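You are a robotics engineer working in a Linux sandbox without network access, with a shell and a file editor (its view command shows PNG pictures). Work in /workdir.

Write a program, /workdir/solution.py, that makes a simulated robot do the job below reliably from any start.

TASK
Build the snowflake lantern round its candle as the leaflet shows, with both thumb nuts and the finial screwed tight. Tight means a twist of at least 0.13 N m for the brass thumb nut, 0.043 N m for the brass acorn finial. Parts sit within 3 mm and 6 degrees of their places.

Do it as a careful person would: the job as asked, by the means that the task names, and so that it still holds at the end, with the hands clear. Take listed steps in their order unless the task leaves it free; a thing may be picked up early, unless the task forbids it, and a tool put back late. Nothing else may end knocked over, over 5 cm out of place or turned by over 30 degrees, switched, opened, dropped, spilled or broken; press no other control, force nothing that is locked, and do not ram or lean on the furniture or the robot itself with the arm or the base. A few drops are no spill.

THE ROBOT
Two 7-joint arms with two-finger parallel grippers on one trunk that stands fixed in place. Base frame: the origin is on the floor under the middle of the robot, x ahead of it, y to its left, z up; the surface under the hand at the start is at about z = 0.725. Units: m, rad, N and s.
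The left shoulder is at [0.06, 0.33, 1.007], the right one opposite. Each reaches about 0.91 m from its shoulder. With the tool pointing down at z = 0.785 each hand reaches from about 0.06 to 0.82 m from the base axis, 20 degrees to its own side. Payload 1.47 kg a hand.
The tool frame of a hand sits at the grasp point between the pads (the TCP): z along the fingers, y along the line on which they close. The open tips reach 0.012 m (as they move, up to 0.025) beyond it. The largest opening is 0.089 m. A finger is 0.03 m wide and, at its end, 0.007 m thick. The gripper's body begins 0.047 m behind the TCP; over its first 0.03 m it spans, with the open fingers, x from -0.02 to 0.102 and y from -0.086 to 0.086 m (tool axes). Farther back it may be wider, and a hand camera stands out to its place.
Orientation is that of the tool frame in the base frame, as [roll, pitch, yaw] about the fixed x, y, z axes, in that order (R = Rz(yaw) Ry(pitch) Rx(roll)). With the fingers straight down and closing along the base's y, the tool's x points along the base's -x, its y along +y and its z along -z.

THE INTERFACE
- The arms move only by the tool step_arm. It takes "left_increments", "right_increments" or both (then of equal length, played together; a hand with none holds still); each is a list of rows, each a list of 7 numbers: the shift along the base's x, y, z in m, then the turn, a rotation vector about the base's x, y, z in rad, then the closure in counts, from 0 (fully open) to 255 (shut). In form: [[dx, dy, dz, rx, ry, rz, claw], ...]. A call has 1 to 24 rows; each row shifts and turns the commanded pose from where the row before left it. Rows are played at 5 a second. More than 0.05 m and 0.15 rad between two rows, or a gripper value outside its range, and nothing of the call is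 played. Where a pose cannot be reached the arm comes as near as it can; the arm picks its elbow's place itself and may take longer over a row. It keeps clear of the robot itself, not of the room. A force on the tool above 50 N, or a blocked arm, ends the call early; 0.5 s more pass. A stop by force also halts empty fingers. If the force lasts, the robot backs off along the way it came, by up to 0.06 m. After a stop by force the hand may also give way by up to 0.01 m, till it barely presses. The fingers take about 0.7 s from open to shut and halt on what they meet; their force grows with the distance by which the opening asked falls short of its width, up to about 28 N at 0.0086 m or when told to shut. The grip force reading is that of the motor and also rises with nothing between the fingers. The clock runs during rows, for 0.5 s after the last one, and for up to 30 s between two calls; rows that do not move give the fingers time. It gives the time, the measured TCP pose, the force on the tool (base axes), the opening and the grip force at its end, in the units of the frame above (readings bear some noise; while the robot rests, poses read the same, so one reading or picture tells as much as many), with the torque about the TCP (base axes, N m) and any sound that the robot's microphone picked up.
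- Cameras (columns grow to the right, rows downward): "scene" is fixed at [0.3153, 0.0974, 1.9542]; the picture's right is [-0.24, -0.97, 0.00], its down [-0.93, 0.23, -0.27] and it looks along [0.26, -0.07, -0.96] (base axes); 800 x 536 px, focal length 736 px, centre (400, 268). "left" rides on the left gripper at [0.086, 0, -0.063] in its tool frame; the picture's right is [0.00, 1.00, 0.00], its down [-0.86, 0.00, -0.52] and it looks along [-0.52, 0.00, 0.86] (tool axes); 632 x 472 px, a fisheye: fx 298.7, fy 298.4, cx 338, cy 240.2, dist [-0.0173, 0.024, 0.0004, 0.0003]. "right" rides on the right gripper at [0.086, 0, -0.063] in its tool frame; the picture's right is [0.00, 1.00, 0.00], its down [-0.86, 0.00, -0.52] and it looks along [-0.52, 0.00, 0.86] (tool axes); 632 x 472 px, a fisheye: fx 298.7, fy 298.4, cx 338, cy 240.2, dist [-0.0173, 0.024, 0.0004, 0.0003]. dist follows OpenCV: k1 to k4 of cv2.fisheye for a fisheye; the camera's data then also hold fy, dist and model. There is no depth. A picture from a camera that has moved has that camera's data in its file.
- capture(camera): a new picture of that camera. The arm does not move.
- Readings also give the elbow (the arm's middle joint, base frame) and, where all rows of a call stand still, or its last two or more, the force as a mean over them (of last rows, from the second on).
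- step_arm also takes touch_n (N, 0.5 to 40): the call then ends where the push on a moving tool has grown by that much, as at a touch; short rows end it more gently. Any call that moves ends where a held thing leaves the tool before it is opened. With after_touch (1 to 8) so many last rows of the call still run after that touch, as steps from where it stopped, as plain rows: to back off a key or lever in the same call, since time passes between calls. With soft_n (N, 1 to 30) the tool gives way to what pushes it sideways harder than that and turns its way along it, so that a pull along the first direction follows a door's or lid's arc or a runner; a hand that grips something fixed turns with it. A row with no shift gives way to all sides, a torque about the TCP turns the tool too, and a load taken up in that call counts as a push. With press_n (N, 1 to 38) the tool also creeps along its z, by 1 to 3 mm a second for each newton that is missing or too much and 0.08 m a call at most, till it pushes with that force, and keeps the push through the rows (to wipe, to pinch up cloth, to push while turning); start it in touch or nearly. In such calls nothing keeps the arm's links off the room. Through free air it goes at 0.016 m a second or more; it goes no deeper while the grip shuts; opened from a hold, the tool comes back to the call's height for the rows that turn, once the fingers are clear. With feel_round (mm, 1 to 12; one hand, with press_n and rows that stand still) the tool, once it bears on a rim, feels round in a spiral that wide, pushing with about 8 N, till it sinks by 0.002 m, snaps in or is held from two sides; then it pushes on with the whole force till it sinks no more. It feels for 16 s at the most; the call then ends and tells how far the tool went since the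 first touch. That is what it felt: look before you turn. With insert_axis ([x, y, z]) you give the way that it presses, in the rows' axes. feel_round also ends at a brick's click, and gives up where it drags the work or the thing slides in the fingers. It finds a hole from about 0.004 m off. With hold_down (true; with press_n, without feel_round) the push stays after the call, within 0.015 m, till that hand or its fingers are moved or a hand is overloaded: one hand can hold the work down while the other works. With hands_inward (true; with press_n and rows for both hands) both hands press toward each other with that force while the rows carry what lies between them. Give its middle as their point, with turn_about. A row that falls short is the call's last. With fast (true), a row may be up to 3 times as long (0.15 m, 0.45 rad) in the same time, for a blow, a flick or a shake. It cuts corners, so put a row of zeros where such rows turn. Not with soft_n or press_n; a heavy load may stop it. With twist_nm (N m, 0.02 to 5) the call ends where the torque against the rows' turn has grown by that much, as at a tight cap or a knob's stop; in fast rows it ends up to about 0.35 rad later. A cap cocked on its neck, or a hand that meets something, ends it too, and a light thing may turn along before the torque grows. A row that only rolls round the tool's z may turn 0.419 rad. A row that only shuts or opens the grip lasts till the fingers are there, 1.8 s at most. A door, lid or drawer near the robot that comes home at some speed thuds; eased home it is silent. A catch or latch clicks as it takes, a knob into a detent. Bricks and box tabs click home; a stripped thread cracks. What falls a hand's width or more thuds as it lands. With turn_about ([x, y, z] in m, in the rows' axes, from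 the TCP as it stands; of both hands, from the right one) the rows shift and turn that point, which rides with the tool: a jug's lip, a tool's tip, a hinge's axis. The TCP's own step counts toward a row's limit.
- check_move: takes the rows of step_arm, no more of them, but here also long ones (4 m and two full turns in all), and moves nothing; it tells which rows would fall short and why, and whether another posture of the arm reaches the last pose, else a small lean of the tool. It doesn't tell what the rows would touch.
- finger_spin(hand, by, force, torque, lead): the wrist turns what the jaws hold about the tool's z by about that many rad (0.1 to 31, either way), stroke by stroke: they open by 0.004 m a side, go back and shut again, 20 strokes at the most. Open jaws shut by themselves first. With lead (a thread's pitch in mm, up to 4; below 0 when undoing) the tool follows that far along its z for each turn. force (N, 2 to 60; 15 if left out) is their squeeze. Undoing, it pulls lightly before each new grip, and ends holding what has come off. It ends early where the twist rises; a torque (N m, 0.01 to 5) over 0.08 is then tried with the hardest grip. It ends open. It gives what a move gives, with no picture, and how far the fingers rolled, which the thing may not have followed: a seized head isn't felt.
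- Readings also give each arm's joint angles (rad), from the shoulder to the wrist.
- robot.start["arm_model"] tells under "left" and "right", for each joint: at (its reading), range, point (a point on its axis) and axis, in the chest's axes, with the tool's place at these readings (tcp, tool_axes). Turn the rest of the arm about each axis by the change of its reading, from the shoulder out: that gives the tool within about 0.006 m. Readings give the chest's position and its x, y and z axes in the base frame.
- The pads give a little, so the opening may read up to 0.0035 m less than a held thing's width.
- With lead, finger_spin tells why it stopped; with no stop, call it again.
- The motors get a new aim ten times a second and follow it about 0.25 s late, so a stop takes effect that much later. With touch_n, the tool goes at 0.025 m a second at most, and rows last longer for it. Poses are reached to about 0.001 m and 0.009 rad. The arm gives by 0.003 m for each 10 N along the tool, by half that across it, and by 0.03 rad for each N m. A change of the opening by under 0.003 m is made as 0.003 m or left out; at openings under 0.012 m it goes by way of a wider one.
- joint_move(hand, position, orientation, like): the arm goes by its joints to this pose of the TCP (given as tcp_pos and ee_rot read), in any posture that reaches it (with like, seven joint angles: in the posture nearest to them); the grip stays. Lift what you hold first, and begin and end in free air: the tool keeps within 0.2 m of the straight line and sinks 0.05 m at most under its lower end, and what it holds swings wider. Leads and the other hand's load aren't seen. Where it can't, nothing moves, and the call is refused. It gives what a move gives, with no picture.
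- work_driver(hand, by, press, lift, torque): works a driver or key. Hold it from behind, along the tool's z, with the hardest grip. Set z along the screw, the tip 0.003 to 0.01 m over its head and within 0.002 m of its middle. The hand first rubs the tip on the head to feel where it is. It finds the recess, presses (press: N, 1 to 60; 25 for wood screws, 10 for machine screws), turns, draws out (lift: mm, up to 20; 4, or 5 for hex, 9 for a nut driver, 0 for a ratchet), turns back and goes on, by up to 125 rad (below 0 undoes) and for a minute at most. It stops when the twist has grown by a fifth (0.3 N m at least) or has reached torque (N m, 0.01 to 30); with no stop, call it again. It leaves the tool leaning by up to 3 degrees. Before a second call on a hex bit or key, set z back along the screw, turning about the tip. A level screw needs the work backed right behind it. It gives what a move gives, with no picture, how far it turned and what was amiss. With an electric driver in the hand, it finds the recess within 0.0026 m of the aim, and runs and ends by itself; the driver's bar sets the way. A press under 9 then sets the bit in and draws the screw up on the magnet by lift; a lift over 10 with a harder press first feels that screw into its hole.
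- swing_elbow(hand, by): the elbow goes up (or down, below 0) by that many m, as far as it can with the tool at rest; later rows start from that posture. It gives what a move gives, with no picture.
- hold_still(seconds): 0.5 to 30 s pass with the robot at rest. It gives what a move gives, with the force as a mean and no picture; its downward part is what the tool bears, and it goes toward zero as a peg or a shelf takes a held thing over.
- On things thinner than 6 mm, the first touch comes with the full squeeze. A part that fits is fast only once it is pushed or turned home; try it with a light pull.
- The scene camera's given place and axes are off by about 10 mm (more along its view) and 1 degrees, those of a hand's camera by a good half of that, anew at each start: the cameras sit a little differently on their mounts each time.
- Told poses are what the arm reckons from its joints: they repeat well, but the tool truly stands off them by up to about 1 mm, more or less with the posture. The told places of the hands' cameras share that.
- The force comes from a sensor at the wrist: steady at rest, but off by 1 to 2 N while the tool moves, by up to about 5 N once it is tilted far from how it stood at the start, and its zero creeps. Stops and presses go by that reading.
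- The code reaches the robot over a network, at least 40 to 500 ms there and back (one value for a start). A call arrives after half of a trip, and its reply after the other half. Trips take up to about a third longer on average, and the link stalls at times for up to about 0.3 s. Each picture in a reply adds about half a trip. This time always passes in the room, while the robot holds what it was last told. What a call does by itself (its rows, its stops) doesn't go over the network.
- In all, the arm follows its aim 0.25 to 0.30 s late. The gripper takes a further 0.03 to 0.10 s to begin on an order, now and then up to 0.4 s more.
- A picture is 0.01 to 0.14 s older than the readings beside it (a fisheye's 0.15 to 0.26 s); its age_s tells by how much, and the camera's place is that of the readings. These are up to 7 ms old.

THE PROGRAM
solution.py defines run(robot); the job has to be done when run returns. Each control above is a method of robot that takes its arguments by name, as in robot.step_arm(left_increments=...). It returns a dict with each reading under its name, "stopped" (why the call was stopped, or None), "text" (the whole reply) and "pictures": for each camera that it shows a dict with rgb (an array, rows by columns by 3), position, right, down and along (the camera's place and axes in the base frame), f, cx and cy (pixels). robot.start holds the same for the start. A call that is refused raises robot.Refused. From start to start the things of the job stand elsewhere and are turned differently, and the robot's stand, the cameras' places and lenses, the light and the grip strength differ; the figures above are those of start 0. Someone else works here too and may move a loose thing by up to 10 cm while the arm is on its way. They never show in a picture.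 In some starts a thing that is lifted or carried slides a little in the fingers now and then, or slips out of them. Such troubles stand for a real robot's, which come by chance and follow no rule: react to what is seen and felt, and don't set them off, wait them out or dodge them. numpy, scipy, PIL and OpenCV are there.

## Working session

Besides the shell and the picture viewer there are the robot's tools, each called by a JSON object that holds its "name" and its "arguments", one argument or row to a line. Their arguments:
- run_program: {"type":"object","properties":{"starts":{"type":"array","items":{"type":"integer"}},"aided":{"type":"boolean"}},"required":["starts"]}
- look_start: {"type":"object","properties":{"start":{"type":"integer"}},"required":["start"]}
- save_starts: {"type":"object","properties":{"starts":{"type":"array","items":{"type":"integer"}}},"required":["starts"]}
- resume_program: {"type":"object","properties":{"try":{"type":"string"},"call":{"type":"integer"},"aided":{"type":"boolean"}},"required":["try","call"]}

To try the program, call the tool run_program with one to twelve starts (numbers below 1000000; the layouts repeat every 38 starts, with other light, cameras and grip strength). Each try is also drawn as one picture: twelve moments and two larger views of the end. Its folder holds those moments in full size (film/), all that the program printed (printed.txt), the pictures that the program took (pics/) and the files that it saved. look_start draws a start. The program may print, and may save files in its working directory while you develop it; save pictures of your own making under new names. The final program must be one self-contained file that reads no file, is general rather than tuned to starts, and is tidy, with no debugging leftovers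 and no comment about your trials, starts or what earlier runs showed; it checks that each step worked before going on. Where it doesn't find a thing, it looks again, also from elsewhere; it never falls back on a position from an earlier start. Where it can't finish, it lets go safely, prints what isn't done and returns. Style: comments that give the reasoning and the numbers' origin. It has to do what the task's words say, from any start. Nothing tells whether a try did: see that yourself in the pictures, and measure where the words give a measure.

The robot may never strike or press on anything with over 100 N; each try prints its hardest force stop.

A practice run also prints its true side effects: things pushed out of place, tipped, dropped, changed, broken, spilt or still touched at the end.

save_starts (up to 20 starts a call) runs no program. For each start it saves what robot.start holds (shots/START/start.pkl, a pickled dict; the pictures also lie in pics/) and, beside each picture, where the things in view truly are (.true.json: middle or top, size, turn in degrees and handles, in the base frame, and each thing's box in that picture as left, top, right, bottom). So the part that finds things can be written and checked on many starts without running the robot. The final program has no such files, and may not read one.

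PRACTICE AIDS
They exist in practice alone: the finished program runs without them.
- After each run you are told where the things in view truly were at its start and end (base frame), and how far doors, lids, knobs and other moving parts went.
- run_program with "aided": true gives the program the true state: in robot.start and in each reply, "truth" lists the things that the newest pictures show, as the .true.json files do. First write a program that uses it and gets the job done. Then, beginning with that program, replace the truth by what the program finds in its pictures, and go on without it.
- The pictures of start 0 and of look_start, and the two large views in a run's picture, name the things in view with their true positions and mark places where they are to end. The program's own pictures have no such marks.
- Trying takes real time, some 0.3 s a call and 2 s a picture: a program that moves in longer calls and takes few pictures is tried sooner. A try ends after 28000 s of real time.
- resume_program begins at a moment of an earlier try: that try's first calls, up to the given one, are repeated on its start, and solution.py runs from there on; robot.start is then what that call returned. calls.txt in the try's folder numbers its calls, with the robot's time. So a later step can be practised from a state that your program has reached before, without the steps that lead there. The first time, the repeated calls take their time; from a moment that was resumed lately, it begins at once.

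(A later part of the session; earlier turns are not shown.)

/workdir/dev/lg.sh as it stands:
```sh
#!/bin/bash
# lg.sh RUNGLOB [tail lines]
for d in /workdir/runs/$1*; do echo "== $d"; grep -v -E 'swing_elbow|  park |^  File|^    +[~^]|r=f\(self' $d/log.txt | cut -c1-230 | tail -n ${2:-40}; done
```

```bash
cd /workdir; bash dev/lg.sh 028_start15 200 | grep -v look | cut -c1-190 | head -70
```

```text
== /workdir/runs/028_start15
1018.7 c537      STOP in row 9 (left hand): the force on the tool changed by as much [0.371, -0.001, 0.7544] [0.1, -0.9, -0.2] [0.14, -0.03, 0.01] {}
1018.7 c537     = lower True (0.0160)<0.3710 -0.0010 0.7544 y-47.4 t0.1>[ 0.1 -0.9 -0.2] foot 0.7253 
1021.5 c539  build_in other nut
1021.5 c539   take left other nut <0.3707 -0.0007 0.7534 y-16.8 t0.0>
1024.8 c543    = see 0.0002 other nut <0.3708 -0.0008 0.7250 y0.0 t0.0> ttilt 180 err [-0.2, -0.8, 0.1] yaw 1.0 
1026.2 c545    = see 0.0002 other nut <0.3711 -0.0008 0.7250 y0.0 t0.0> ttilt 180 err [0.1, -0.8, 0.1] yaw 1.0 
1038.5 c554   = take True op 0.0204 
1038.5 c554   bring left
1042.8 c557    = see_in_hand None grasp [-0.6, -0.0, 28.8] tilt 0.1  ttilt 180 err [-0.1, -0.6, -0.5] yaw 1.1 
1042.8 c557    = see 0.0007 frame <0.5615 -0.1464 0.7250 y77.4 t0.0> ttilt 0 err [0.5, -1.4, -6.0] yaw -0.6 
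1042.8 c557   = bring <0.0560 0.0560 0.1580 y0.0 t0.0>  
1042.8 c557   set_on_stud left <0.0560 0.0560 0.1580 y0.0 t0.0>
1049.8 c563    = hover True <0.5195 -0.0803 0.9273 y-102.6 t0.1> 
1052.0 c564     STOP in row 8 (left hand): the force on the tool changed by as much [0.5194, -0.0803, 0.9238] [0.2, -0.7, -0.2] [0.13, -0.01, -0.01] {}
1052.0 c564    = lower True (0.0150)<0.5194 -0.0803 0.9238 y-102.6 t0.1>[ 0.2 -0.7 -0.2] foot 0.8950 
1056.2 c565    STOP in row 5 (left hand): it sank and bears again, or is held from [0.5177, -0.079, 0.9119] [0.4, -1.0, 0.5] [0.09, -0.01, 0.0] {'the left tool went since the first touch': [
1058.0 c567    = see_in_hand None grasp [-0.6, -0.0, 28.8] tilt 0.1  ttilt 180 err [0.1, -0.2, 0.3] yaw 1.1 
1058.0 c567    = see 0.0003 frame <0.5617 -0.1463 0.7250 y77.4 t0.0> ttilt 0 err [0.7, -1.3, -6.0] yaw -0.6 
1064.8 c573    = hover True <0.5191 -0.0803 0.9265 y-102.6 t0.1> 
1066.9 c574     STOP in row 8 (left hand): the force on the tool changed by as much [0.5188, -0.0802, 0.9232] [-0.2, -0.2, -0.3] [0.13, 0.01, -0.01] {}
1066.9 c574    = lower True (0.0150)<0.5188 -0.0802 0.9232 y-102.6 t0.1>[-0.2 -0.2 -0.3] foot 0.8944 
1070.4 c575    STOP in row 5 (left hand): it sank and bears again, or is held from [0.5183, -0.08, 0.9117] [0.2, -0.7, 0.0] [0.12, -0.01, 0.0] {'the left tool went since the first touch': [-
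1072.2 c577    = see_in_hand None grasp [-0.6, -0.0, 28.8] tilt 0.1  ttilt 180 err [0.0, -0.6, -0.3] yaw 1.1 
1072.2 c577    = see 0.0004 frame <0.5621 -0.1464 0.7250 y77.5 t0.0> ttilt 0 err [1.1, -1.4, -6.0] yaw -0.5 
1078.9 c583    = hover True <0.5204 -0.0805 0.9273 y-102.6 t0.1> 
1081.1 c584     STOP in row 8 (left hand): the force on the tool changed by as much [0.5202, -0.0804, 0.9236] [0.4, -0.6, -0.1] [0.12, 0.0, -0.01] {}
1081.1 c584    = lower True (0.0150)<0.5202 -0.0804 0.9236 y-102.6 t0.1>[ 0.4 -0.6 -0.1] foot 0.8948 
1085.8 c585    STOP in row 5 (left hand): it sank and bears again, or is held from [0.5183, -0.0791, 0.9116] [0.3, -0.9, 0.1] [0.11, 0.0, 0.0] {'the left tool went since the first touch': [-
1087.6 c587    = see_in_hand None grasp [-0.6, -0.0, 28.8] tilt 0.2  ttilt 180 err [-0.5, -0.4, 0.6] yaw 1.1 
1087.6 c587    = see 0.0005 frame <0.5616 -0.1466 0.7250 y77.5 t0.0> ttilt 0 err [0.6, -1.6, -6.0] yaw -0.5 
1093.3 c592    = hover True <0.5187 -0.0803 0.9263 y-102.6 t0.1> 
1095.2 c593     STOP in row 7 (left hand): the force on the tool changed by as much [0.5188, -0.0807, 0.9239] [0.4, -0.9, 0.1] [0.11, -0.02, -0.01] {}
1095.2 c593    = lower True (0.0150)<0.5188 -0.0807 0.9239 y-102.6 t0.1>[ 0.4 -0.9  0.1] foot 0.8951 
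1100.3 c594    STOP in row 5 (left hand): it sank and bears again, or is held from [0.5187, -0.0788, 0.9117] [0.0, -1.8, 0.3] [0.11, -0.02, -0.01] {'the left tool went since the first touch'
1102.2 c596    = see_in_hand None grasp [-0.6, -0.0, 28.8] tilt 0.4  ttilt 180 err [-0.4, -0.4, -0.1] yaw 1.2 
1102.2 c596    = see 0.0009 frame <0.5614 -0.1462 0.7250 y77.3 t0.0> ttilt 0 err [0.4, -1.2, -6.0] yaw 0.3 
1102.2 c596  PRINT Setback: the other nut does not find its stud
1102.2 c596  recover
1103.9 c597   put_back left
1103.9 c597    put_down left <0.3708 -0.0004 0.7538 y-46.7 t0.1>
1107.5 c600     = see_in_hand None grasp [-0.5, -0.0, 28.3] tilt 0.4  ttilt 179 err [-0.4, -0.8, 0.9] yaw 1.0 
1112.7 c602      STOP in row 10 (left hand): the force on the tool changed by as muc [0.3712, -0.0003, 0.7539] [0.3, -0.9, -0.2] [0.13, -0.02, -0.01] {}
1112.7 c602     = lower True (0.0160)<0.3712 -0.0003 0.7539 y-46.7 t0.3>[ 0.3 -0.9 -0.2] foot 0.7256 
1115.4 c604  build_in other nut
1115.4 c604   take left other nut <0.3710 0.0000 0.7534 y-16.7 t0.0>
1118.6 c608    = see 0.0001 other nut <0.3709 0.0002 0.7250 y0.0 t0.0> ttilt 180 err [-0.1, -0.8, 0.1] yaw 31.0 
1120.1 c610    = see 0.0002 other nut <0.3710 0.0003 0.7250 y0.0 t0.0> ttilt 180 err [0.0, -0.7, 0.1] yaw 31.0 
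1128.3 c615   = take True op 0.0204 
1128.3 c615   bring left
1132.7 c618    = see_in_hand None grasp [-0.4, 0.0, 28.5] tilt 0.4  ttilt 179 err [-0.0, -0.3, -0.0] yaw 31.1 
1132.7 c618    = see 0.0002 frame <0.5615 -0.1461 0.7250 y77.3 t0.0> ttilt 0 err [0.5, -1.1, -6.0] yaw 0.3 
1132.7 c618   = bring <0.0560 0.0560 0.1580 y0.0 t0.0>  
1132.7 c618   set_on_stud left <0.0560 0.0560 0.1580 y0.0 t0.0>
1137.7 c622    = hover True <0.5195 -0.0796 0.9262 y-102.5 t0.4> 
1139.7 c623     STOP in row 7 (left hand): the force on the tool changed by as much [0.519, -0.0792, 0.9222] [-0.1, -0.5, -0.9] [0.09, -0.01, -0.02] {}
1139.7 c623    = lower True (0.0150)<0.5190 -0.0792 0.9222 y-102.5 t0.4>[-0.1 -0.5 -0.9] foot 0.8937 
1149.3 c624    STOP in row 5 (left hand): it sank and bears again, or is held from [0.5189, -0.0787, 0.9115] [0.2, -0.5, 0.0] [0.09, 0.01, -0.02] {'the left tool went since the first touch':
1151.2 c626    = see_in_hand None grasp [-0.4, 0.0, 28.5] tilt 0.6  ttilt 180 err [0.4, -0.4, 0.4] yaw 31.8 
1151.2 c626    = see 0.0005 frame <0.5618 -0.1461 0.7250 y77.4 t0.0> ttilt 0 err [0.8, -1.1, -6.0] yaw 0.4 
1157.9 c632    = hover True <0.5197 -0.0796 0.9267 y-102.3 t0.3> 
1159.9 c633     STOP in row 7 (left hand): the force on the tool changed by as much [0.5198, -0.0794, 0.9236] [0.3, -0.6, 0.0] [0.1, -0.01, -0.01] {}
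1159.9 c633    = lower True (0.0150)<0.5198 -0.0794 0.9236 y-102.3 t0.3>[ 0.3 -0.6  0. ] foot 0.8951 
1164.7 c634    STOP in row 5 (left hand): it sank and bears again, or is held from [0.5179, -0.0783, 0.9115] [0.4, -0.9, -0.4] [0.11, 0.02, -0.01] {'the left tool went since the first touch'
1166.6 c636    = see_in_hand None grasp [-0.4, 0.0, 28.5] tilt 0.6  ttilt 180 err [-0.2, -0.7, 0.4] yaw 31.3 
1166.6 c636    = see 0.0003 frame <0.5619 -0.1458 0.7250 y77.4 t0.0> ttilt 0 err [0.9, -0.8, -6.0] yaw 0.4 
1173.3 c642    = hover True <0.5195 -0.0796 0.9268 y-102.3 t0.4> 
1175.3 c643     STOP in row 7 (left hand): the force on the tool changed by as much [0.5191, -0.0795, 0.923] [-0.4, -0.3, -0.4] [0.13, 0.0, -0.01] {}
1175.3 c643    = lower True (0.0150)<0.5191 -0.0795 0.9230 y-102.3 t0.3>[-0.4 -0.3 -0.4] foot 0.8945 
1178.8 c644    STOP in row 5 (left hand): it sank and bears again, or is held from [0.5185, -0.0791, 0.9114] [0.2, -0.9, 0.4] [0.11, -0.02, -0.01] {'the left tool went since the first touch'
```

```bash
cd /workdir; ls; wc -l src/*.py; ls dev; cat src/10_geom.py src/20_parts.py
```

```text
dev
pics
runs
shots
solution.py
src
start0
view
  143 src/10_geom.py
  146 src/20_parts.py
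  101 src/30_kin.py
  213 src/40_vision.py
  182 src/45_find.py
  142 src/50_arm.py
  149 src/60_plan.py
  325 src/65_grips.py
  143 src/70_watch.py
  321 src/80_job.py
 1865 total
ba1.pkl
ba1.py
ba2.pkl
ba2.py
ba3.pkl
ba3.py
ba4.py
base.py
build.py
hook.py
lg.sh
m2.py
mc.sh
mock.py
mock0.py
mont.py
mounts.pkl
mounts2.pkl
mv.py
off.py
res.txt
resume.py
sh.py
src_027
sum.py
survey.py
t1.py
t10.py
t11.py
t12.py
t13.py
t14.py
t15.py
t16.py
t17.py
t18.py
t19.py
t2.py
t20.py
t21.py
t22.py
t23.py
t24.py
t3.py
t4.py
t5.py
t6.py
t7.py
t8.py
t9.py
top.py
tr.py
trace.py
vis.py
vis0.py
from collections import Counter
from contextlib import suppress
from functools import lru_cache
from itertools import cycle, product

import cv2
import numpy as np
from scipy import ndimage
from scipy.spatial.transform import Rotation

MM = 1e-3
UP = np.array([0., 0., 1.])


# ---------------------------------------------------------------- poses (4 x 4 matrices)

def unit(v):
    return v / np.maximum(np.linalg.norm(v, axis=-1, keepdims=True), 1e-12)


def wrap(angle, period=2 * np.pi):
    return (angle + period / 2) % period - period / 2


def rotation(vector):
    return Rotation.from_rotvec(np.asarray(vector, float)).as_matrix()


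def rotvec(R):
    return Rotation.from_matrix(R[:3, :3]).as_rotvec()


def pose(p=(0, 0, 0), R=None):
    T = np.eye(4)
    T[:3, 3] = p
    if R is not None:
        T[:3, :3] = R
    return T


def upright(x, y, z, yaw=0.):
    return pose((x, y, z), rotation(yaw * UP))


def nudge(d):
    """The pose of a shift d[:3] and a turn d[3:]."""
    return pose(d[:3], rotation(d[3:]))


def inv(T):
    return pose(-T[:3, :3].T @ T[:3, 3], T[:3, :3].T)


def apply(T, points):
    return np.asarray(points, float) @ T[:3, :3].T + T[:3, 3]


def shifted(T, d):
    return pose(T[:3, 3] + d, T[:3, :3])


def yaw_of(T):
    return np.arctan2(T[1, 0], T[0, 0])


def tilt_of(T):
    return np.arccos(np.clip(abs(T[2, 2]), 0, 1))


def heading(angle):
    return np.array([np.cos(angle), np.sin(angle), 0.])


# ---------------------------------------------------------------- shapes

def box(x0, x1, y0, y1, z0, z1):
    """A convex solid is a pair of like polygons, bottom and top. Sizes are given in mm."""
    ring = [(x0, y0), (x1, y0), (x1, y1), (x0, y1)]
    return np.array([[(x, y, z) for x, y in ring] for z in (z0, z1)], float) * MM


def lathe(profile, at=(0, 0), sides=20):
    """Solids of a (radius, height) profile in mm; with four sides the radius is the half width."""
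    a = (np.arange(sides) + .5) * 2 * np.pi / sides
    grow = 2 ** .5 if sides == 4 else 2 / (1 + np.cos(np.pi / sides))
    rings = [np.c_[at[0] + r * grow * np.cos(a), at[1] + r * grow * np.sin(a), np.full(sides, z)] * MM
             for r, z in profile]
    return [np.array(pair) for pair in zip(rings, rings[1:]) if pair[1][0, 2] > pair[0][0, 2]]


def fourfold(*solids):
    return [s @ rotation(k * np.pi / 2 * UP).T for k in range(4) for s in solids]


class Shape:
    """A union of convex solids, with points strewn along their edges."""

    def __init__(self, solids, spacing=3 * MM, counts=None):
        self.solids, self.planes, edges = solids, [], []
        for low, top in solids:
            k, middle = len(low), (low.mean(0) + top.mean(0)) / 2
            faces = [(low[i], np.cross(top[(i + 1) % k] - low[i], top[i] - low[(i + 1) % k])) for i in range(k)]
            faces += [(ring[0], np.cross(ring[1] - ring[0], ring[2] - ring[1])) for ring in (low, top)]
            normals = [unit(n) * np.sign(n @ (p - middle)) for p, n in faces]
            self.planes.append(np.array([[*n, n @ p] for n, (p, _) in zip(normals, faces)]))
            for i in range(k):
                j = (i + 1) % k
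                edges += [(low[i], low[j], normals[i], normals[k]), (top[i], top[j], normals[i], normals[k + 1]),
                          (low[j], top[j], normals[i], normals[j])]
        a, b, n1, n2 = map(np.array, zip(*edges))
        if counts is None:
            counts = np.maximum(1, np.round(np.linalg.norm(b - a, axis=1) / spacing)).astype(int)
        self.counts = counts
        e = np.repeat(np.arange(len(a)), counts)
        t = np.concatenate([(np.arange(n) + .5) / n for n in counts])
        self.points = a[e] + t[:, None] * (b - a)[e]
        self.along, self.n1, self.n2 = unit(b - a)[e], n1[e], n2[e]
        owner = np.repeat(np.arange(len(solids)), [3 * s.shape[1] for s in solids])[e]
        self.hulls = [np.r_[solid.reshape(-1, 3), self.points[owner == k][::4]] for k, solid in enumerate(solids)]

    def depth(self, eye, points):
        """Where the rays from eye through the points first meet the shape (1 = at the point, inf = never)."""
        rays, first = points - eye, np.full(len(points), np.inf)
        for planes in self.planes:
            speed = rays @ planes[:, :3].T
            t = (planes[:, 3] - planes[:, :3] @ eye) / np.where(abs(speed) < 1e-12, 1e-12, speed)
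            enter, leave = np.where(speed < 0, t, -np.inf).max(1), np.where(speed >= 0, t, np.inf).min(1)
            first = np.where((enter < leave) & (leave > 0), np.minimum(first, enter), first)
        return first

    def outline(self, eye):
        """The points that stand against the background as seen from eye, and the way out at each."""
        rays = self.points - eye
        i = np.flatnonzero((rays * self.n1).sum(1) * (rays * self.n2).sum(1) < 0)
        out = unit(np.cross(self.along[i], rays[i]))
        out *= np.sign((out * (self.n1[i] + self.n2[i])).sum(1))[:, None]
        pixel = np.linalg.norm(rays[i], axis=1, keepdims=True) / 300
        free = np.ones(len(i), bool)
        for gap in (.5, 3.):
            free &= np.isinf(self.depth(eye, self.points[i] + gap * pixel * out))
        return i[free], out[free]


# ---------------------------------------------------------------- the hand's shape

def finger_reach(opening):
    """How far the tips stand beyond the TCP: they swing on 54 mm links (found by touching the table)."""
    return np.sqrt(0.05415 ** 2 - (opening / 2 - 0.00937) ** 2) - 0.02845


def both_fingers(opening, *solids):
    """Solids given from the inner edge of a finger's tip, placed on both fingers."""
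    return [(s + [0, opening / 2, finger_reach(opening)]) * [1, side, 1] for side in (1, -1) for s in solids]


@lru_cache
def finger_tips(opening):
    """Pad, plate and rib of the fingers, as the hand's camera sees them."""
    return Shape(both_fingers(opening, box(-14.4, 13.4, 0, 1.2, -37, -2.53), box(-16, 16.1, 1.2, 7.02, -38, -3.55),
                              box(-8.1, 8.2, 7.02, 13.93, -38, -12.68)), spacing=1.5 * MM)


@lru_cache
def hand_cover(opening):
    """What the fingers and their links hide from the camera, with a margin."""
    return Shape(both_fingers(opening, box(-17, 17, -1, 9, -30, 0), box(-17, 17, -1, 15, -62, -20),
                              box(-22, 22, 2, 45, -85, -45)), spacing=1.)


def skin(solids, spacing=14 * MM):
    """Points all over the boxes that bound some solids."""
    points = []
    for solid in solids:
        low, high = solid.min((0, 1)), solid.max((0, 1))
        axes = [np.linspace(a, b, 1 + int(np.ceil((b - a) / spacing))) for a, b in zip(low, high)]
        grid = np.stack(np.meshgrid(*axes), -1).reshape(-1, 3)
        points.append(grid[((grid == low) | (grid == high)).any(1)])
    return np.concatenate(points)


@lru_cache
def hand_skin(opening):
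    """The whole hand, measured in pictures of the other hand: fingers, links, body, camera, stalk, cable box."""
    wide = 53 + 33 * opening / 0.089
    return skin(both_fingers(opening, box(-15.5, 15.5, 0, 7.3, -12, 0), box(-15.5, 15.5, 0, 14.5, -38, -12),
                             box(-16, 16, 0, 30, -58, -38))
                + [box(-16, 16, -wide, wide, -80, -36 - 20 * opening / 0.089), box(-25, 35, -53, 53, -120, -47),
                   box(-40, 40, -50, 50, -200, -120), box(75, 110, -16, 16, -100, -63),
                   box(35, 80, -6, 6, -125, -90), box(-57, -25, -20, 20, -120, -80)])


# ---------------------------------------------------------------- the parts
# All sizes were measured in the hands' pictures and by touch. A part's origin is the middle of its foot.

TABLE = 0.725


def ring(radius, z, n=8):
    return np.array([radius * heading(a) + z * UP for a in np.arange(n) * 2 * np.pi / n]) * MM


class Kind:
    """turns: how often the outline repeats round z (0: it is round). core: points that lie in it however it is
    turned. halo: points that lie beside it. hold: the width between the fingers, the height at which they take it
    and how far their tips go past that. extra: solids that are in the way, but not of its colour."""

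    def __init__(self, colour, solids, turns, core, halo, hold=(0, 0, 0), spacing=3, extra=()):
        self.colour, self.shape, self.turns = colour, Shape(solids, spacing * MM), turns
        self.core, self.halo = np.vstack(core), np.vstack(halo)
        self.width, self.held_at, self.depth = np.array(hold) * MM
        self.blocks = np.array([(s.min((0, 1)), s.max((0, 1))) for s in [*solids, *extra]])
        self.skin, self.height = skin([*solids, *extra]), self.shape.points[:, 2].max()
        self.radius = np.linalg.norm(self.shape.points[:, :2], axis=1).max()


BASE_TOP, SEAT_FLOOR, POST_TOP, STUD_TOP = 20 * MM, 13 * MM, 146 * MM, 170 * MM
POST_AT = 56 * MM    # posts, studs, the rim's holes and the panes' grooves lie this far from the middle, each way
BAR_AT = 55.4 * MM   # and the middles of the rim's bars this far
SLOTS, SLOT_FLOOR = np.array([-72, -24, 24, 72]) * MM, 6 * MM   # along the holder's y
ROOF_PLUG, ROOF_STUD = 8.1 * MM, 72 * MM
THREAD = 6 * MM      # a nut or the finial drops over its stud till this much is left to be screwed

STUDS = [box(53, 59, 53, 59, 146, 170), box(-59, -53, -59, -53, 146, 170)]
FRAME = Kind('red', [box(-74, 74, -74, 74, 2.3, 20)]
             + fourfold(box(47.2, 65, 47.2, 65, 20, 146), box(58, 65.3, -47, 47, 20, 29.2)),
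             4, [ring(0, 20, 1), ring(25, 20, 4), ring(60, 20)], [ring(125, 0)], (18, 125, 15), 4, STUDS)
RIM = Kind('red', fourfold(box(40, 70.8, -70.8, 70.8, .4, 12)), 4, [ring(63, 11)], [ring(20, 0, 4), ring(118, 0, 4)],
           (31, 6.5, 5))
CAGE = Kind('red', FRAME.shape.solids + [solid + POST_TOP * UP for solid in RIM.shape.solids], 4,
            [ring(63, 157)], [ring(135, 0)], spacing=4, extra=STUDS)   # the frame once the rim is on it
HOLDER = Kind('wood', [box(-65.6, 65.6, -99.5, 99.5, 3, 28)], 2, [ring(0, 28, 1), ring(55, 28)], [ring(135, 0)])
PANE = Kind('glass', [box(-51.5, 51.5, -1.5, 1.5, 0, 124)], 2, [ring(0, 60, 1)], [ring(70, 60)], (3, 110, 14))
CANDLE = Kind('cream', lathe([(25, 3), (25, 93)], sides=32), 0, [ring(12, z, 3) for z in (15, 50, 85)],
              [ring(45, 45)], (50, 75, 11))
ROOF = Kind('green', lathe([(38.8, 0), (38.8, 8.1), (46.1, 8.1), (46.1, 11.9), (18, 38), (18, 58.4), (14.4, 61.4)],
                           sides=4), 4, [ring(32, 18), ring(10, 48, 4)], [ring(85, 5)], (36, 49, 9), 2,
            extra=[box(-3, 3, -3, 3, 61, 72)])
NUT = Kind('brass', lathe([(10.35, 0), (10.35, 14.2)]), 0, [ring(6, 7, 5)], [ring(24, 7)], (20.8, 8.7, 6), 1.5)
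FINIAL = Kind('brass', lathe([(9.8, 0), (9.8, 13), (7.5, 13), (11.5, 19.1), (11, 26.5), (1, 38.3)]), 0,
              [ring(6, 11, 5)], [ring(30, 11)], (22.9, 22, 10), 1.5)


def on_leaflet(*places):
    """Points given by how far right of the sheet's middle and how far up it they are; it leans back by 26 degrees."""
    return [np.array([(-96.5 + .438 * up, -right, .9 * up) for right, up in places]) * MM]


# The leaflet is only an obstacle. It is known by its red drawings and by the blank paper between them.
LEAFLET = Kind('red', [np.array([box(-96.5 + .487 * z, 96.5 - .2 * z, -210, 210, z, z)[0] for z in (low, low + 10)])
                       for low in range(0, 270, 10)], 1,
               on_leaflet((-148, 207), (-48, 207), (47, 207), (145, 205), (-146, 118), (-48, 118), (-95, 28),
                          (73, 50), (133, 50), (103, 19), (103, 82)),
               on_leaflet((-170, 50), (-30, 50), (35, 50), (175, 50), (145, 145), (-98, 150), (0, 150), (-98, 230),
                          (0, 230), (97, 230), (103, 50)), spacing=20)


class Thing:
    """A thing and its pose. What stands in the holder or sits in the lantern has that as its base, and goes with it."""

    def __init__(self, name, kind, T, base=None):
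        self.name, self.kind = name, kind
        self.lost = base is None   # until it has been seen, its pose means nothing
        self.fell, self.failed_grips, self.rolled = False, [], 0.   # rolled: how far it has been screwed
        self.put(T, base)

    def put(self, T, base=None):
        self.base, self.local = base, T if base is None else inv(base.T) @ T

    @property
    def T(self):
        return self.local if self.base is None else self.base.T @ self.local

    @property
    def middle(self):
        return apply(self.T, self.kind.height / 2 * UP)

    @property
    def lies(self):
        return not self.kind.turns and tilt_of(self.T) > 1

    @property
    def askew(self):
        """After a fall the rim or the roof may lean on something, or lie on top of it."""
        return self.kind in (RIM, ROOF) and (self.T[2, 2] < .9995 or self.T[2, 3] > TABLE + 2 * MM)

    def distance(self, points):
        """From each point to the boxes that bound the thing."""
        local, blocks = apply(inv(self.T), points)[:, None], self.kind.blocks
        return np.linalg.norm(np.maximum(np.maximum(blocks[:, 0] - local, local - blocks[:, 1]), 0), axis=2).min(1)
```

```bash
cd /workdir; cat src/80_job.py
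```

```text
# ---------------------------------------------------------------- the job

# Twists to screw to: 1.5 and 2.5 times what counts as tight, since the wrist's reading scatters by 0.02 N m;
# and what is enough where the pads slip before that.
TWIST = {NUT: (0.2, 0.16), FINIAL: (0.11, 0.085)}
# Where a part that misses its seat comes to rest, over that seat, and by how much it may miss, in mm.
LEDGE = {CANDLE: (7, 1.5), PANE: (150, 1), RIM: (24, 1.2), ROOF: (8.1, 1.4)}
SEATED = 2.5 * MM   # a part that stands less high than this over its seat is in it
PATIENCE = 7        # setbacks with one part before the job is given up


class Job(Watcher):
    prepared = False
    screwing = None   # the arm, the part and the tool's pose at the top of its thread, while it is not yet tight

    def take(self, arm, thing, grip):
        """Take a thing by a planned grip. False if a look shows that the plan no longer fits."""
        target, hold = thing.base or thing, inv(thing.T) @ grip   # a pane is found by its holder
        out, failed, askew = way_out(thing, grip), thing.failed_grips, thing.askew
        thing.failed_grips = failed + [grip]   # so it stays if a setback ends this call
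        self.use(arm)
        arm.open(opening_for(thing, grip))
        first = self.raised(arm, shifted(grip, out), grip[2, 3] + out[2] + 0.03)   # the thing may have been moved
        self.travel(arm, first if self.effort(arm, first, 0 * UP, arm.opening, [thing]) < np.inf else shifted(grip, out))
        for near in (False, True):
            if near:
                arm.move(shifted(thing.T @ hold, out), 20 * MM)
            if self.see(arm, target) > 0.015:
                thing.failed_grips = failed
                return False
        grip = thing.T @ hold
        arm.settle(shifted(grip, out))
        if not arm.move(grip, 5 * MM, touch_n=4) and np.linalg.norm((arm.at - grip)[:3, 3]) > 2.5 * MM:
            target.lost = True
            raise Setback(f'the fingers met something on their way to the {thing.name}')
        arm.close()
        least = min(thing.kind.width, thing.kind.height) if skewed(thing, grip) else thing.kind.width
        spare = min(4 * MM, least / 2)
        if not least - spare < arm.opening < width_for(thing, grip) + spare:
            target.lost = True
            raise Setback(f'the fingers did not close on the {thing.name} as they should')
        arm.hold(thing, arm.at @ gripped(thing, arm.at))
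        thing.failed_grips, thing.fell = [], False
        if thing.kind is not FRAME:
            arm.shift(out, 10 * MM)
            if askew:
                self.back_away(arm)
        return True

    def let_go(self, arm, out):
        arm.open(arm.opening + 0.014)
        arm.shift(out, 20 * MM)

    def put_down(self, arm, put):
        """Set the held thing on the table, with the tool as in put."""
        thing, out = arm.held, -HOVER * put[:3, 2]
        self.travel(arm, shifted(put, out))
        view = arm.look()
        self.see_in_hand(arm, view)
        self.notice(view)
        T = put @ arm.grasp
        if self.gap(apply(T, thing.kind.skin), [thing]).min() < 0.01:
            raise Setback(f'the spot for the {thing.name} is no longer free')
        over = np.r_[apply(T, thing.kind.shape.points), apply(put, hand_skin(thing.kind.width))][:, 2].min() - TABLE
        if arm.move(shifted(put, (7 * MM - over) * UP), 5 * MM, touch_n=4):
            arm.lower(0.016)
        if not arm.stopped or apply(thing.T, thing.kind.shape.points)[:, 2].min() > TABLE + 0.012:
            raise Setback(f'the {thing.name} did not come to rest on the table')
        arm.open(arm.opening + 0.014)
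        thing.put(resting(thing.kind, thing.T))
        arm.shift(out, 20 * MM)

    def drag_frame(self):
        """Where the job can't be done as things stand, draw the frame nearer by one of its posts."""
        for _ in range(8):
            way = None if self.rehearse() else self.plan_drag()
            if not way:
                return
            arm, grip, shift, blockers, swept = way
            if blockers:
                arm, grip, put = self.put_aside(blockers[0], swept)
                if self.take(arm, blockers[0], grip):
                    self.put_down(arm, put)
            elif self.take(arm, self.frame, grip):
                arm.shift(2 * MM * UP)   # this takes most of its weight off the table
                if not arm.shift(shift, 5 * MM, touch_n=12):
                    raise Setback('the frame caught on something')
                arm.lower(5 * MM)
                self.let_go(arm, 0.08 * UP)
                self.frame.put(upright(*self.frame.T[:2, 3], TABLE, yaw_of(self.frame.T)))

    def fetch(self, thing):
        """Gives the arm that holds a thing so that it can go to its seat."""
        for _ in range(8):
            if thing not in self.others():
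                raise Setback(f'the {thing.name} has not been found')
            way = self.plan(thing) or self.inspect(thing.base or thing) and self.plan(thing)
            if not way:
                (thing.base or thing).lost, thing.failed_grips = True, []
                raise Setback(f'no way to bring the {thing.name} to its place')
            arm, grip, put = way
            if self.take(arm, thing, grip):
                if put is None:
                    return arm
                self.put_down(arm, put)
        raise Setback(f'the {thing.name} could not be taken')

    def bring(self, arm):
        """Carry the held part over a seat, till a look shows the lantern where it was thought to be. Gives the seat."""
        thing = arm.held
        self.use(arm)
        for _ in range(4):
            ways = self.seatings(arm, thing, arm.grasp)
            if not ways:
                break
            _, T, seat = ways[0]
            T = shifted(T, self.headroom(thing.kind, seat) * UP)
            if thing.kind is RIM:   # it would hide the frame, so that is looked at from a step aside
                self.travel(arm, self.raised(arm, shifted(T, 0.13 * unit((T @ arm.grasp - T)[:3, 3] * [1, 1, 0])), 0.98))
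            else:
                self.travel(arm, T)
            view = arm.look()
            self.see_in_hand(arm, view)
            if self.see(arm, self.frame, view) < 8 * MM:
                if thing.kind is RIM:
                    self.travel(arm, T)
                    self.see_in_hand(arm, arm.look())
                return seat
        raise Setback(f'the {thing.name} could not be brought over its seat')

    def hover(self, arm, place, height):
        """Hold the part's foot exactly over a pose. False if it meets something on the way."""
        T = max(tool_poses(arm.held.kind, place, arm.grasp), key=lambda T: np.trace(T[:3, :3] @ arm.at[:3, :3].T))
        if not arm.held.kind.turns and tilt_of(T) < .035:   # less tilt than 2 degrees is not seen for sure
            T = tool(T[:3, 3], yaw_and_lean(T)[0])
            T = shifted(T, (place - T @ arm.grasp)[:3, 3])
        T = shifted(T, height * UP)
        if np.linalg.norm((T - arm.at)[:3, 3]) > 3 * MM and not arm.move(T, 5 * MM, touch_n=4):
            return False
        arm.settle(T, arm.grasp[:3, 3])
        return True

    def feel_top(self, arm, thing, place):
        """Let go of a part and touch it with shut fingers. Gives how much higher its top is than it should be."""
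        def excess():
            tips = apply(arm.at, [(x, 0, finger_reach(0.)) for x in (-0.014, 0.014)])
            return tips[:, 2].min() - place[2, 3] - thing.kind.height

        self.let_go(arm, (0.02 - excess()) * UP)
        arm.close()
        arm.lower(excess() + 4 * MM)
        found = excess()
        arm.shift(0.015 * UP, 10 * MM)
        return found

    def set_in(self, arm, place, ledge, step):
        """Lower the candle, a pane, the rim or the roof into its place. Only a part that has found its recess, grooves,
        studs or window gets down to the seat's height; one that lands higher is tried a little to the side."""
        thing, clear = arm.held, ledge + 5 * MM
        offsets = [r * step * heading(2 * np.pi * k / n) for r, n in ((0, 2), (1, 6), (2, 10)) for k in range(n)]
        if thing.kind is PANE:   # the grooves are wide; it is the pane's length that only just fits
            offsets = [np.array([k * sign * step, 0, 0]) for k in range(7) for sign in (1, -1)][1:]
        for offset in offsets:
            if self.hover(arm, place @ pose(offset), clear):
                # Slowly past the ledge (for a pane the studs' tops, then the posts'), faster on, slowly at the end.
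                if not arm.lower(clear - ledge + (29 if thing.kind is PANE else 4) * MM):
                    way = (thing.T - place)[2, 3] - 4 * MM
                    if way < 4 * MM or not arm.lower(way, 4 * MM, 8):
                        arm.lower(9 * MM)
            height = (thing.T - place)[2, 3]
            if abs(height) < SEATED:
                return
            if thing.kind is PANE and height < min(0.025, ledge / 2):   # it may be down, having slid in the fingers
                hold = inv(shifted(place, height * UP)) @ arm.at
                height = self.feel_top(arm, thing, place)
                if height < SEATED:
                    return
                arm.open(opening_for(thing, arm.at))
                arm.move(shifted(place, height * UP) @ hold, 5 * MM, touch_n=4)
                arm.close()
                arm.hold(thing, shifted(place, height * UP))
            clear = max(clear, height + 4 * MM)
            arm.shift((clear - height) * UP, 5 * MM)
            self.see_in_hand(arm, arm.look())
        raise Setback(f'the {thing.name} does not go into its seat')

    def set_on_stud(self, arm, seat):
        """A nut or the finial has found its stud when it has dropped to the start of the thread."""
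        def height():
            return (arm.held.T - self.frame.T @ seat)[2, 3]

        for _ in range(4):
            if self.hover(arm, self.frame.T @ seat, 15 * MM) and arm.lower(15 * MM):   # the studs stand 11 or 12 mm
                if height() > THREAD + SEATED:
                    arm.rest(5, press_n=5, feel_round=3)
                if abs(height() - THREAD) < SEATED:
                    return
            arm.shift((24 * MM - height()) * UP, 5 * MM)
            view = arm.look()
            self.see_in_hand(arm, view)
            self.see(arm, self.frame, view)
        raise Setback(f'the {arm.held.name} does not find its stud')

    def screw(self):
        """Turn a part down its thread of six turns (38 rad) at 1 mm each, till the twist has risen. It is gripped
        anew, since the wrist has to turn about the stud itself."""
        arm, thing, top = self.screwing
        arm.open(thing.kind.width + 8 * MM)
        if np.linalg.norm((arm.at - top)[:3, 3]) > 0.015:   # a setback has come between
            self.use(arm)
            self.travel(arm, shifted(top, 0.04 * UP))
            arm.settle(shifted(top, 0.04 * UP))
        for _ in range(8):
            sunk, slipping = min(thing.rolled / (2 * np.pi) * MM, THREAD), thing.rolled > 43
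            arm.settle(tool(top[:3, 3] - sunk * UP, yaw_and_lean(arm.at)[0]))
            went, tight = arm.spin(by=8 if slipping else min(31, 45 - thing.rolled), lead=.1 if slipping else 1.,
                                   torque=TWIST[thing.kind][slipping])
            thing.rolled += went
            early = tight and thing.rolled < 33 and went < 1.5   # it is fast sooner than it should be
            if tight and thing.rolled >= 33 or early and self.feel_top(arm, thing, thing.T) < SEATED:
                self.screwing = None
                return arm.shift(0.05 * UP, 20 * MM)
            if early:
                break
        raise Failure(f'the {thing.name} is on its stud, but does not screw down tight')

    def build_in(self, thing):
        arm = next((arm for arm in self.arms if arm.held is thing), None) or self.fetch(thing)
        seat = self.bring(arm)
        if thing.kind in TWIST:
            self.set_on_stud(arm, seat)
            # To screw it, the finger tips go down the part to 3.5 mm over its foot.
            height = (self.frame.T @ seat)[2, 3] + THREAD + 3.5 * MM + finger_reach(thing.kind.width)
            self.screwing = arm, thing, tool([*apply(thing.T, 4 * MM * UP)[:2], height], yaw_and_lean(arm.at)[0])
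        else:
            self.set_in(arm, self.frame.T @ seat, *np.array(LEDGE[thing.kind]) * MM)
        if arm.held:
            arm.open(arm.opening + (8 * MM if self.screwing else 0.014))
        thing.put(self.frame.T @ seat, self.frame)
        if thing.kind is RIM:
            self.frame.kind = CAGE
        if self.screwing:
            self.screw()
        else:
            arm.shift((0.1 if thing.kind is CANDLE else 0.05) * UP, 20 * MM)

    def put_back(self, arm):
        """Empty the hand: a pane goes into a free slot of the holder, anything else to a free spot."""
        thing, kind = arm.held, arm.held.kind
        if kind is PANE:
            slots = [self.holder.T @ pose((0, y, SLOT_FLOOR)) for y in SLOTS
                     if all(abs(pane.local[1, 3] - y) > 0.01 for pane in self.things if pane.base is self.holder)]
            ledge = HOLDER.height - SLOT_FLOOR
            for _, T, slot in by_effort((self.effort(arm, T, 2 * ledge * UP, kind.width, [thing]), T, slot)
                                        for slot in slots for T in tool_poses(kind, slot, arm.grasp)):
                self.travel(arm, shifted(T, 2 * ledge * UP))
                self.set_in(arm, slot, ledge, 1 * MM)
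                self.let_go(arm, HOVER * UP)
                return thing.put(slot, self.holder)
        else:
            way = setting(thing, arm.grasp, True) or setting(thing, arm.grasp, False)
            for spot in self.free_spots(thing) if way else []:
                for put in self.puttings(arm, thing, way[1], spot):
                    return self.put_down(arm, put)
        raise Setback(f'there is no place to put the {thing.name} down')

    def recover(self, for_good=False):
        """After a setback: draw the hands back, and put down what they hold so that it can be taken anew.
        A pane is kept, since its slot is harder to hit than its seat."""
        for arm in self.arms:
            if arm.held is self.frame:
                arm.lower(5 * MM)
                arm.held, self.frame.lost = None, True
            if not arm.held and arm.claw == 255:
                arm.open(arm.opening + 0.014)
            self.back_away(arm)
            if arm.held and (for_good or arm.held.kind is not PANE):
                self.use(arm)
                self.put_back(arm)

    def work(self):
        if any(thing.lost for thing in self.loose()):
            self.survey()
        if self.frame.lost:
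            raise Setback('the frame has not been found')
        if not self.prepared:
            self.drag_frame()
            self.learn_cameras()
            self.prepared = True
        if self.screwing:
            self.screw()
        while thing := self.arms[0].held or self.arms[1].held or self.next_part():
            self.build_in(thing)

    def run(self):
        troubles, setbacks = (Setback, self.arms[0].robot.Refused), Counter()
        while setbacks[len(self.built())] < PATIENCE:
            try:
                self.recover()
                self.work()
                break
            except troubles as trouble:
                print('Setback:', trouble)
                setbacks[len(self.built())] += 1
            except Failure as trouble:
                print('Not done:', trouble)
                break
        for _ in range(3):
            with suppress(*troubles):
                self.recover(for_good=True)
                for arm in self.arms:
                    self.park(arm)
                break
        left = [thing.name for kind in ORDER for thing in self.things if thing.kind is kind and thing not in self.built()]
        if self.screwing:
            print('Not screwed tight:', self.screwing[1].name)
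        print('Not built in: ' + ', '.join(left) if left else 'All parts are in.')


def run(robot):
    Job(robot).run()
```

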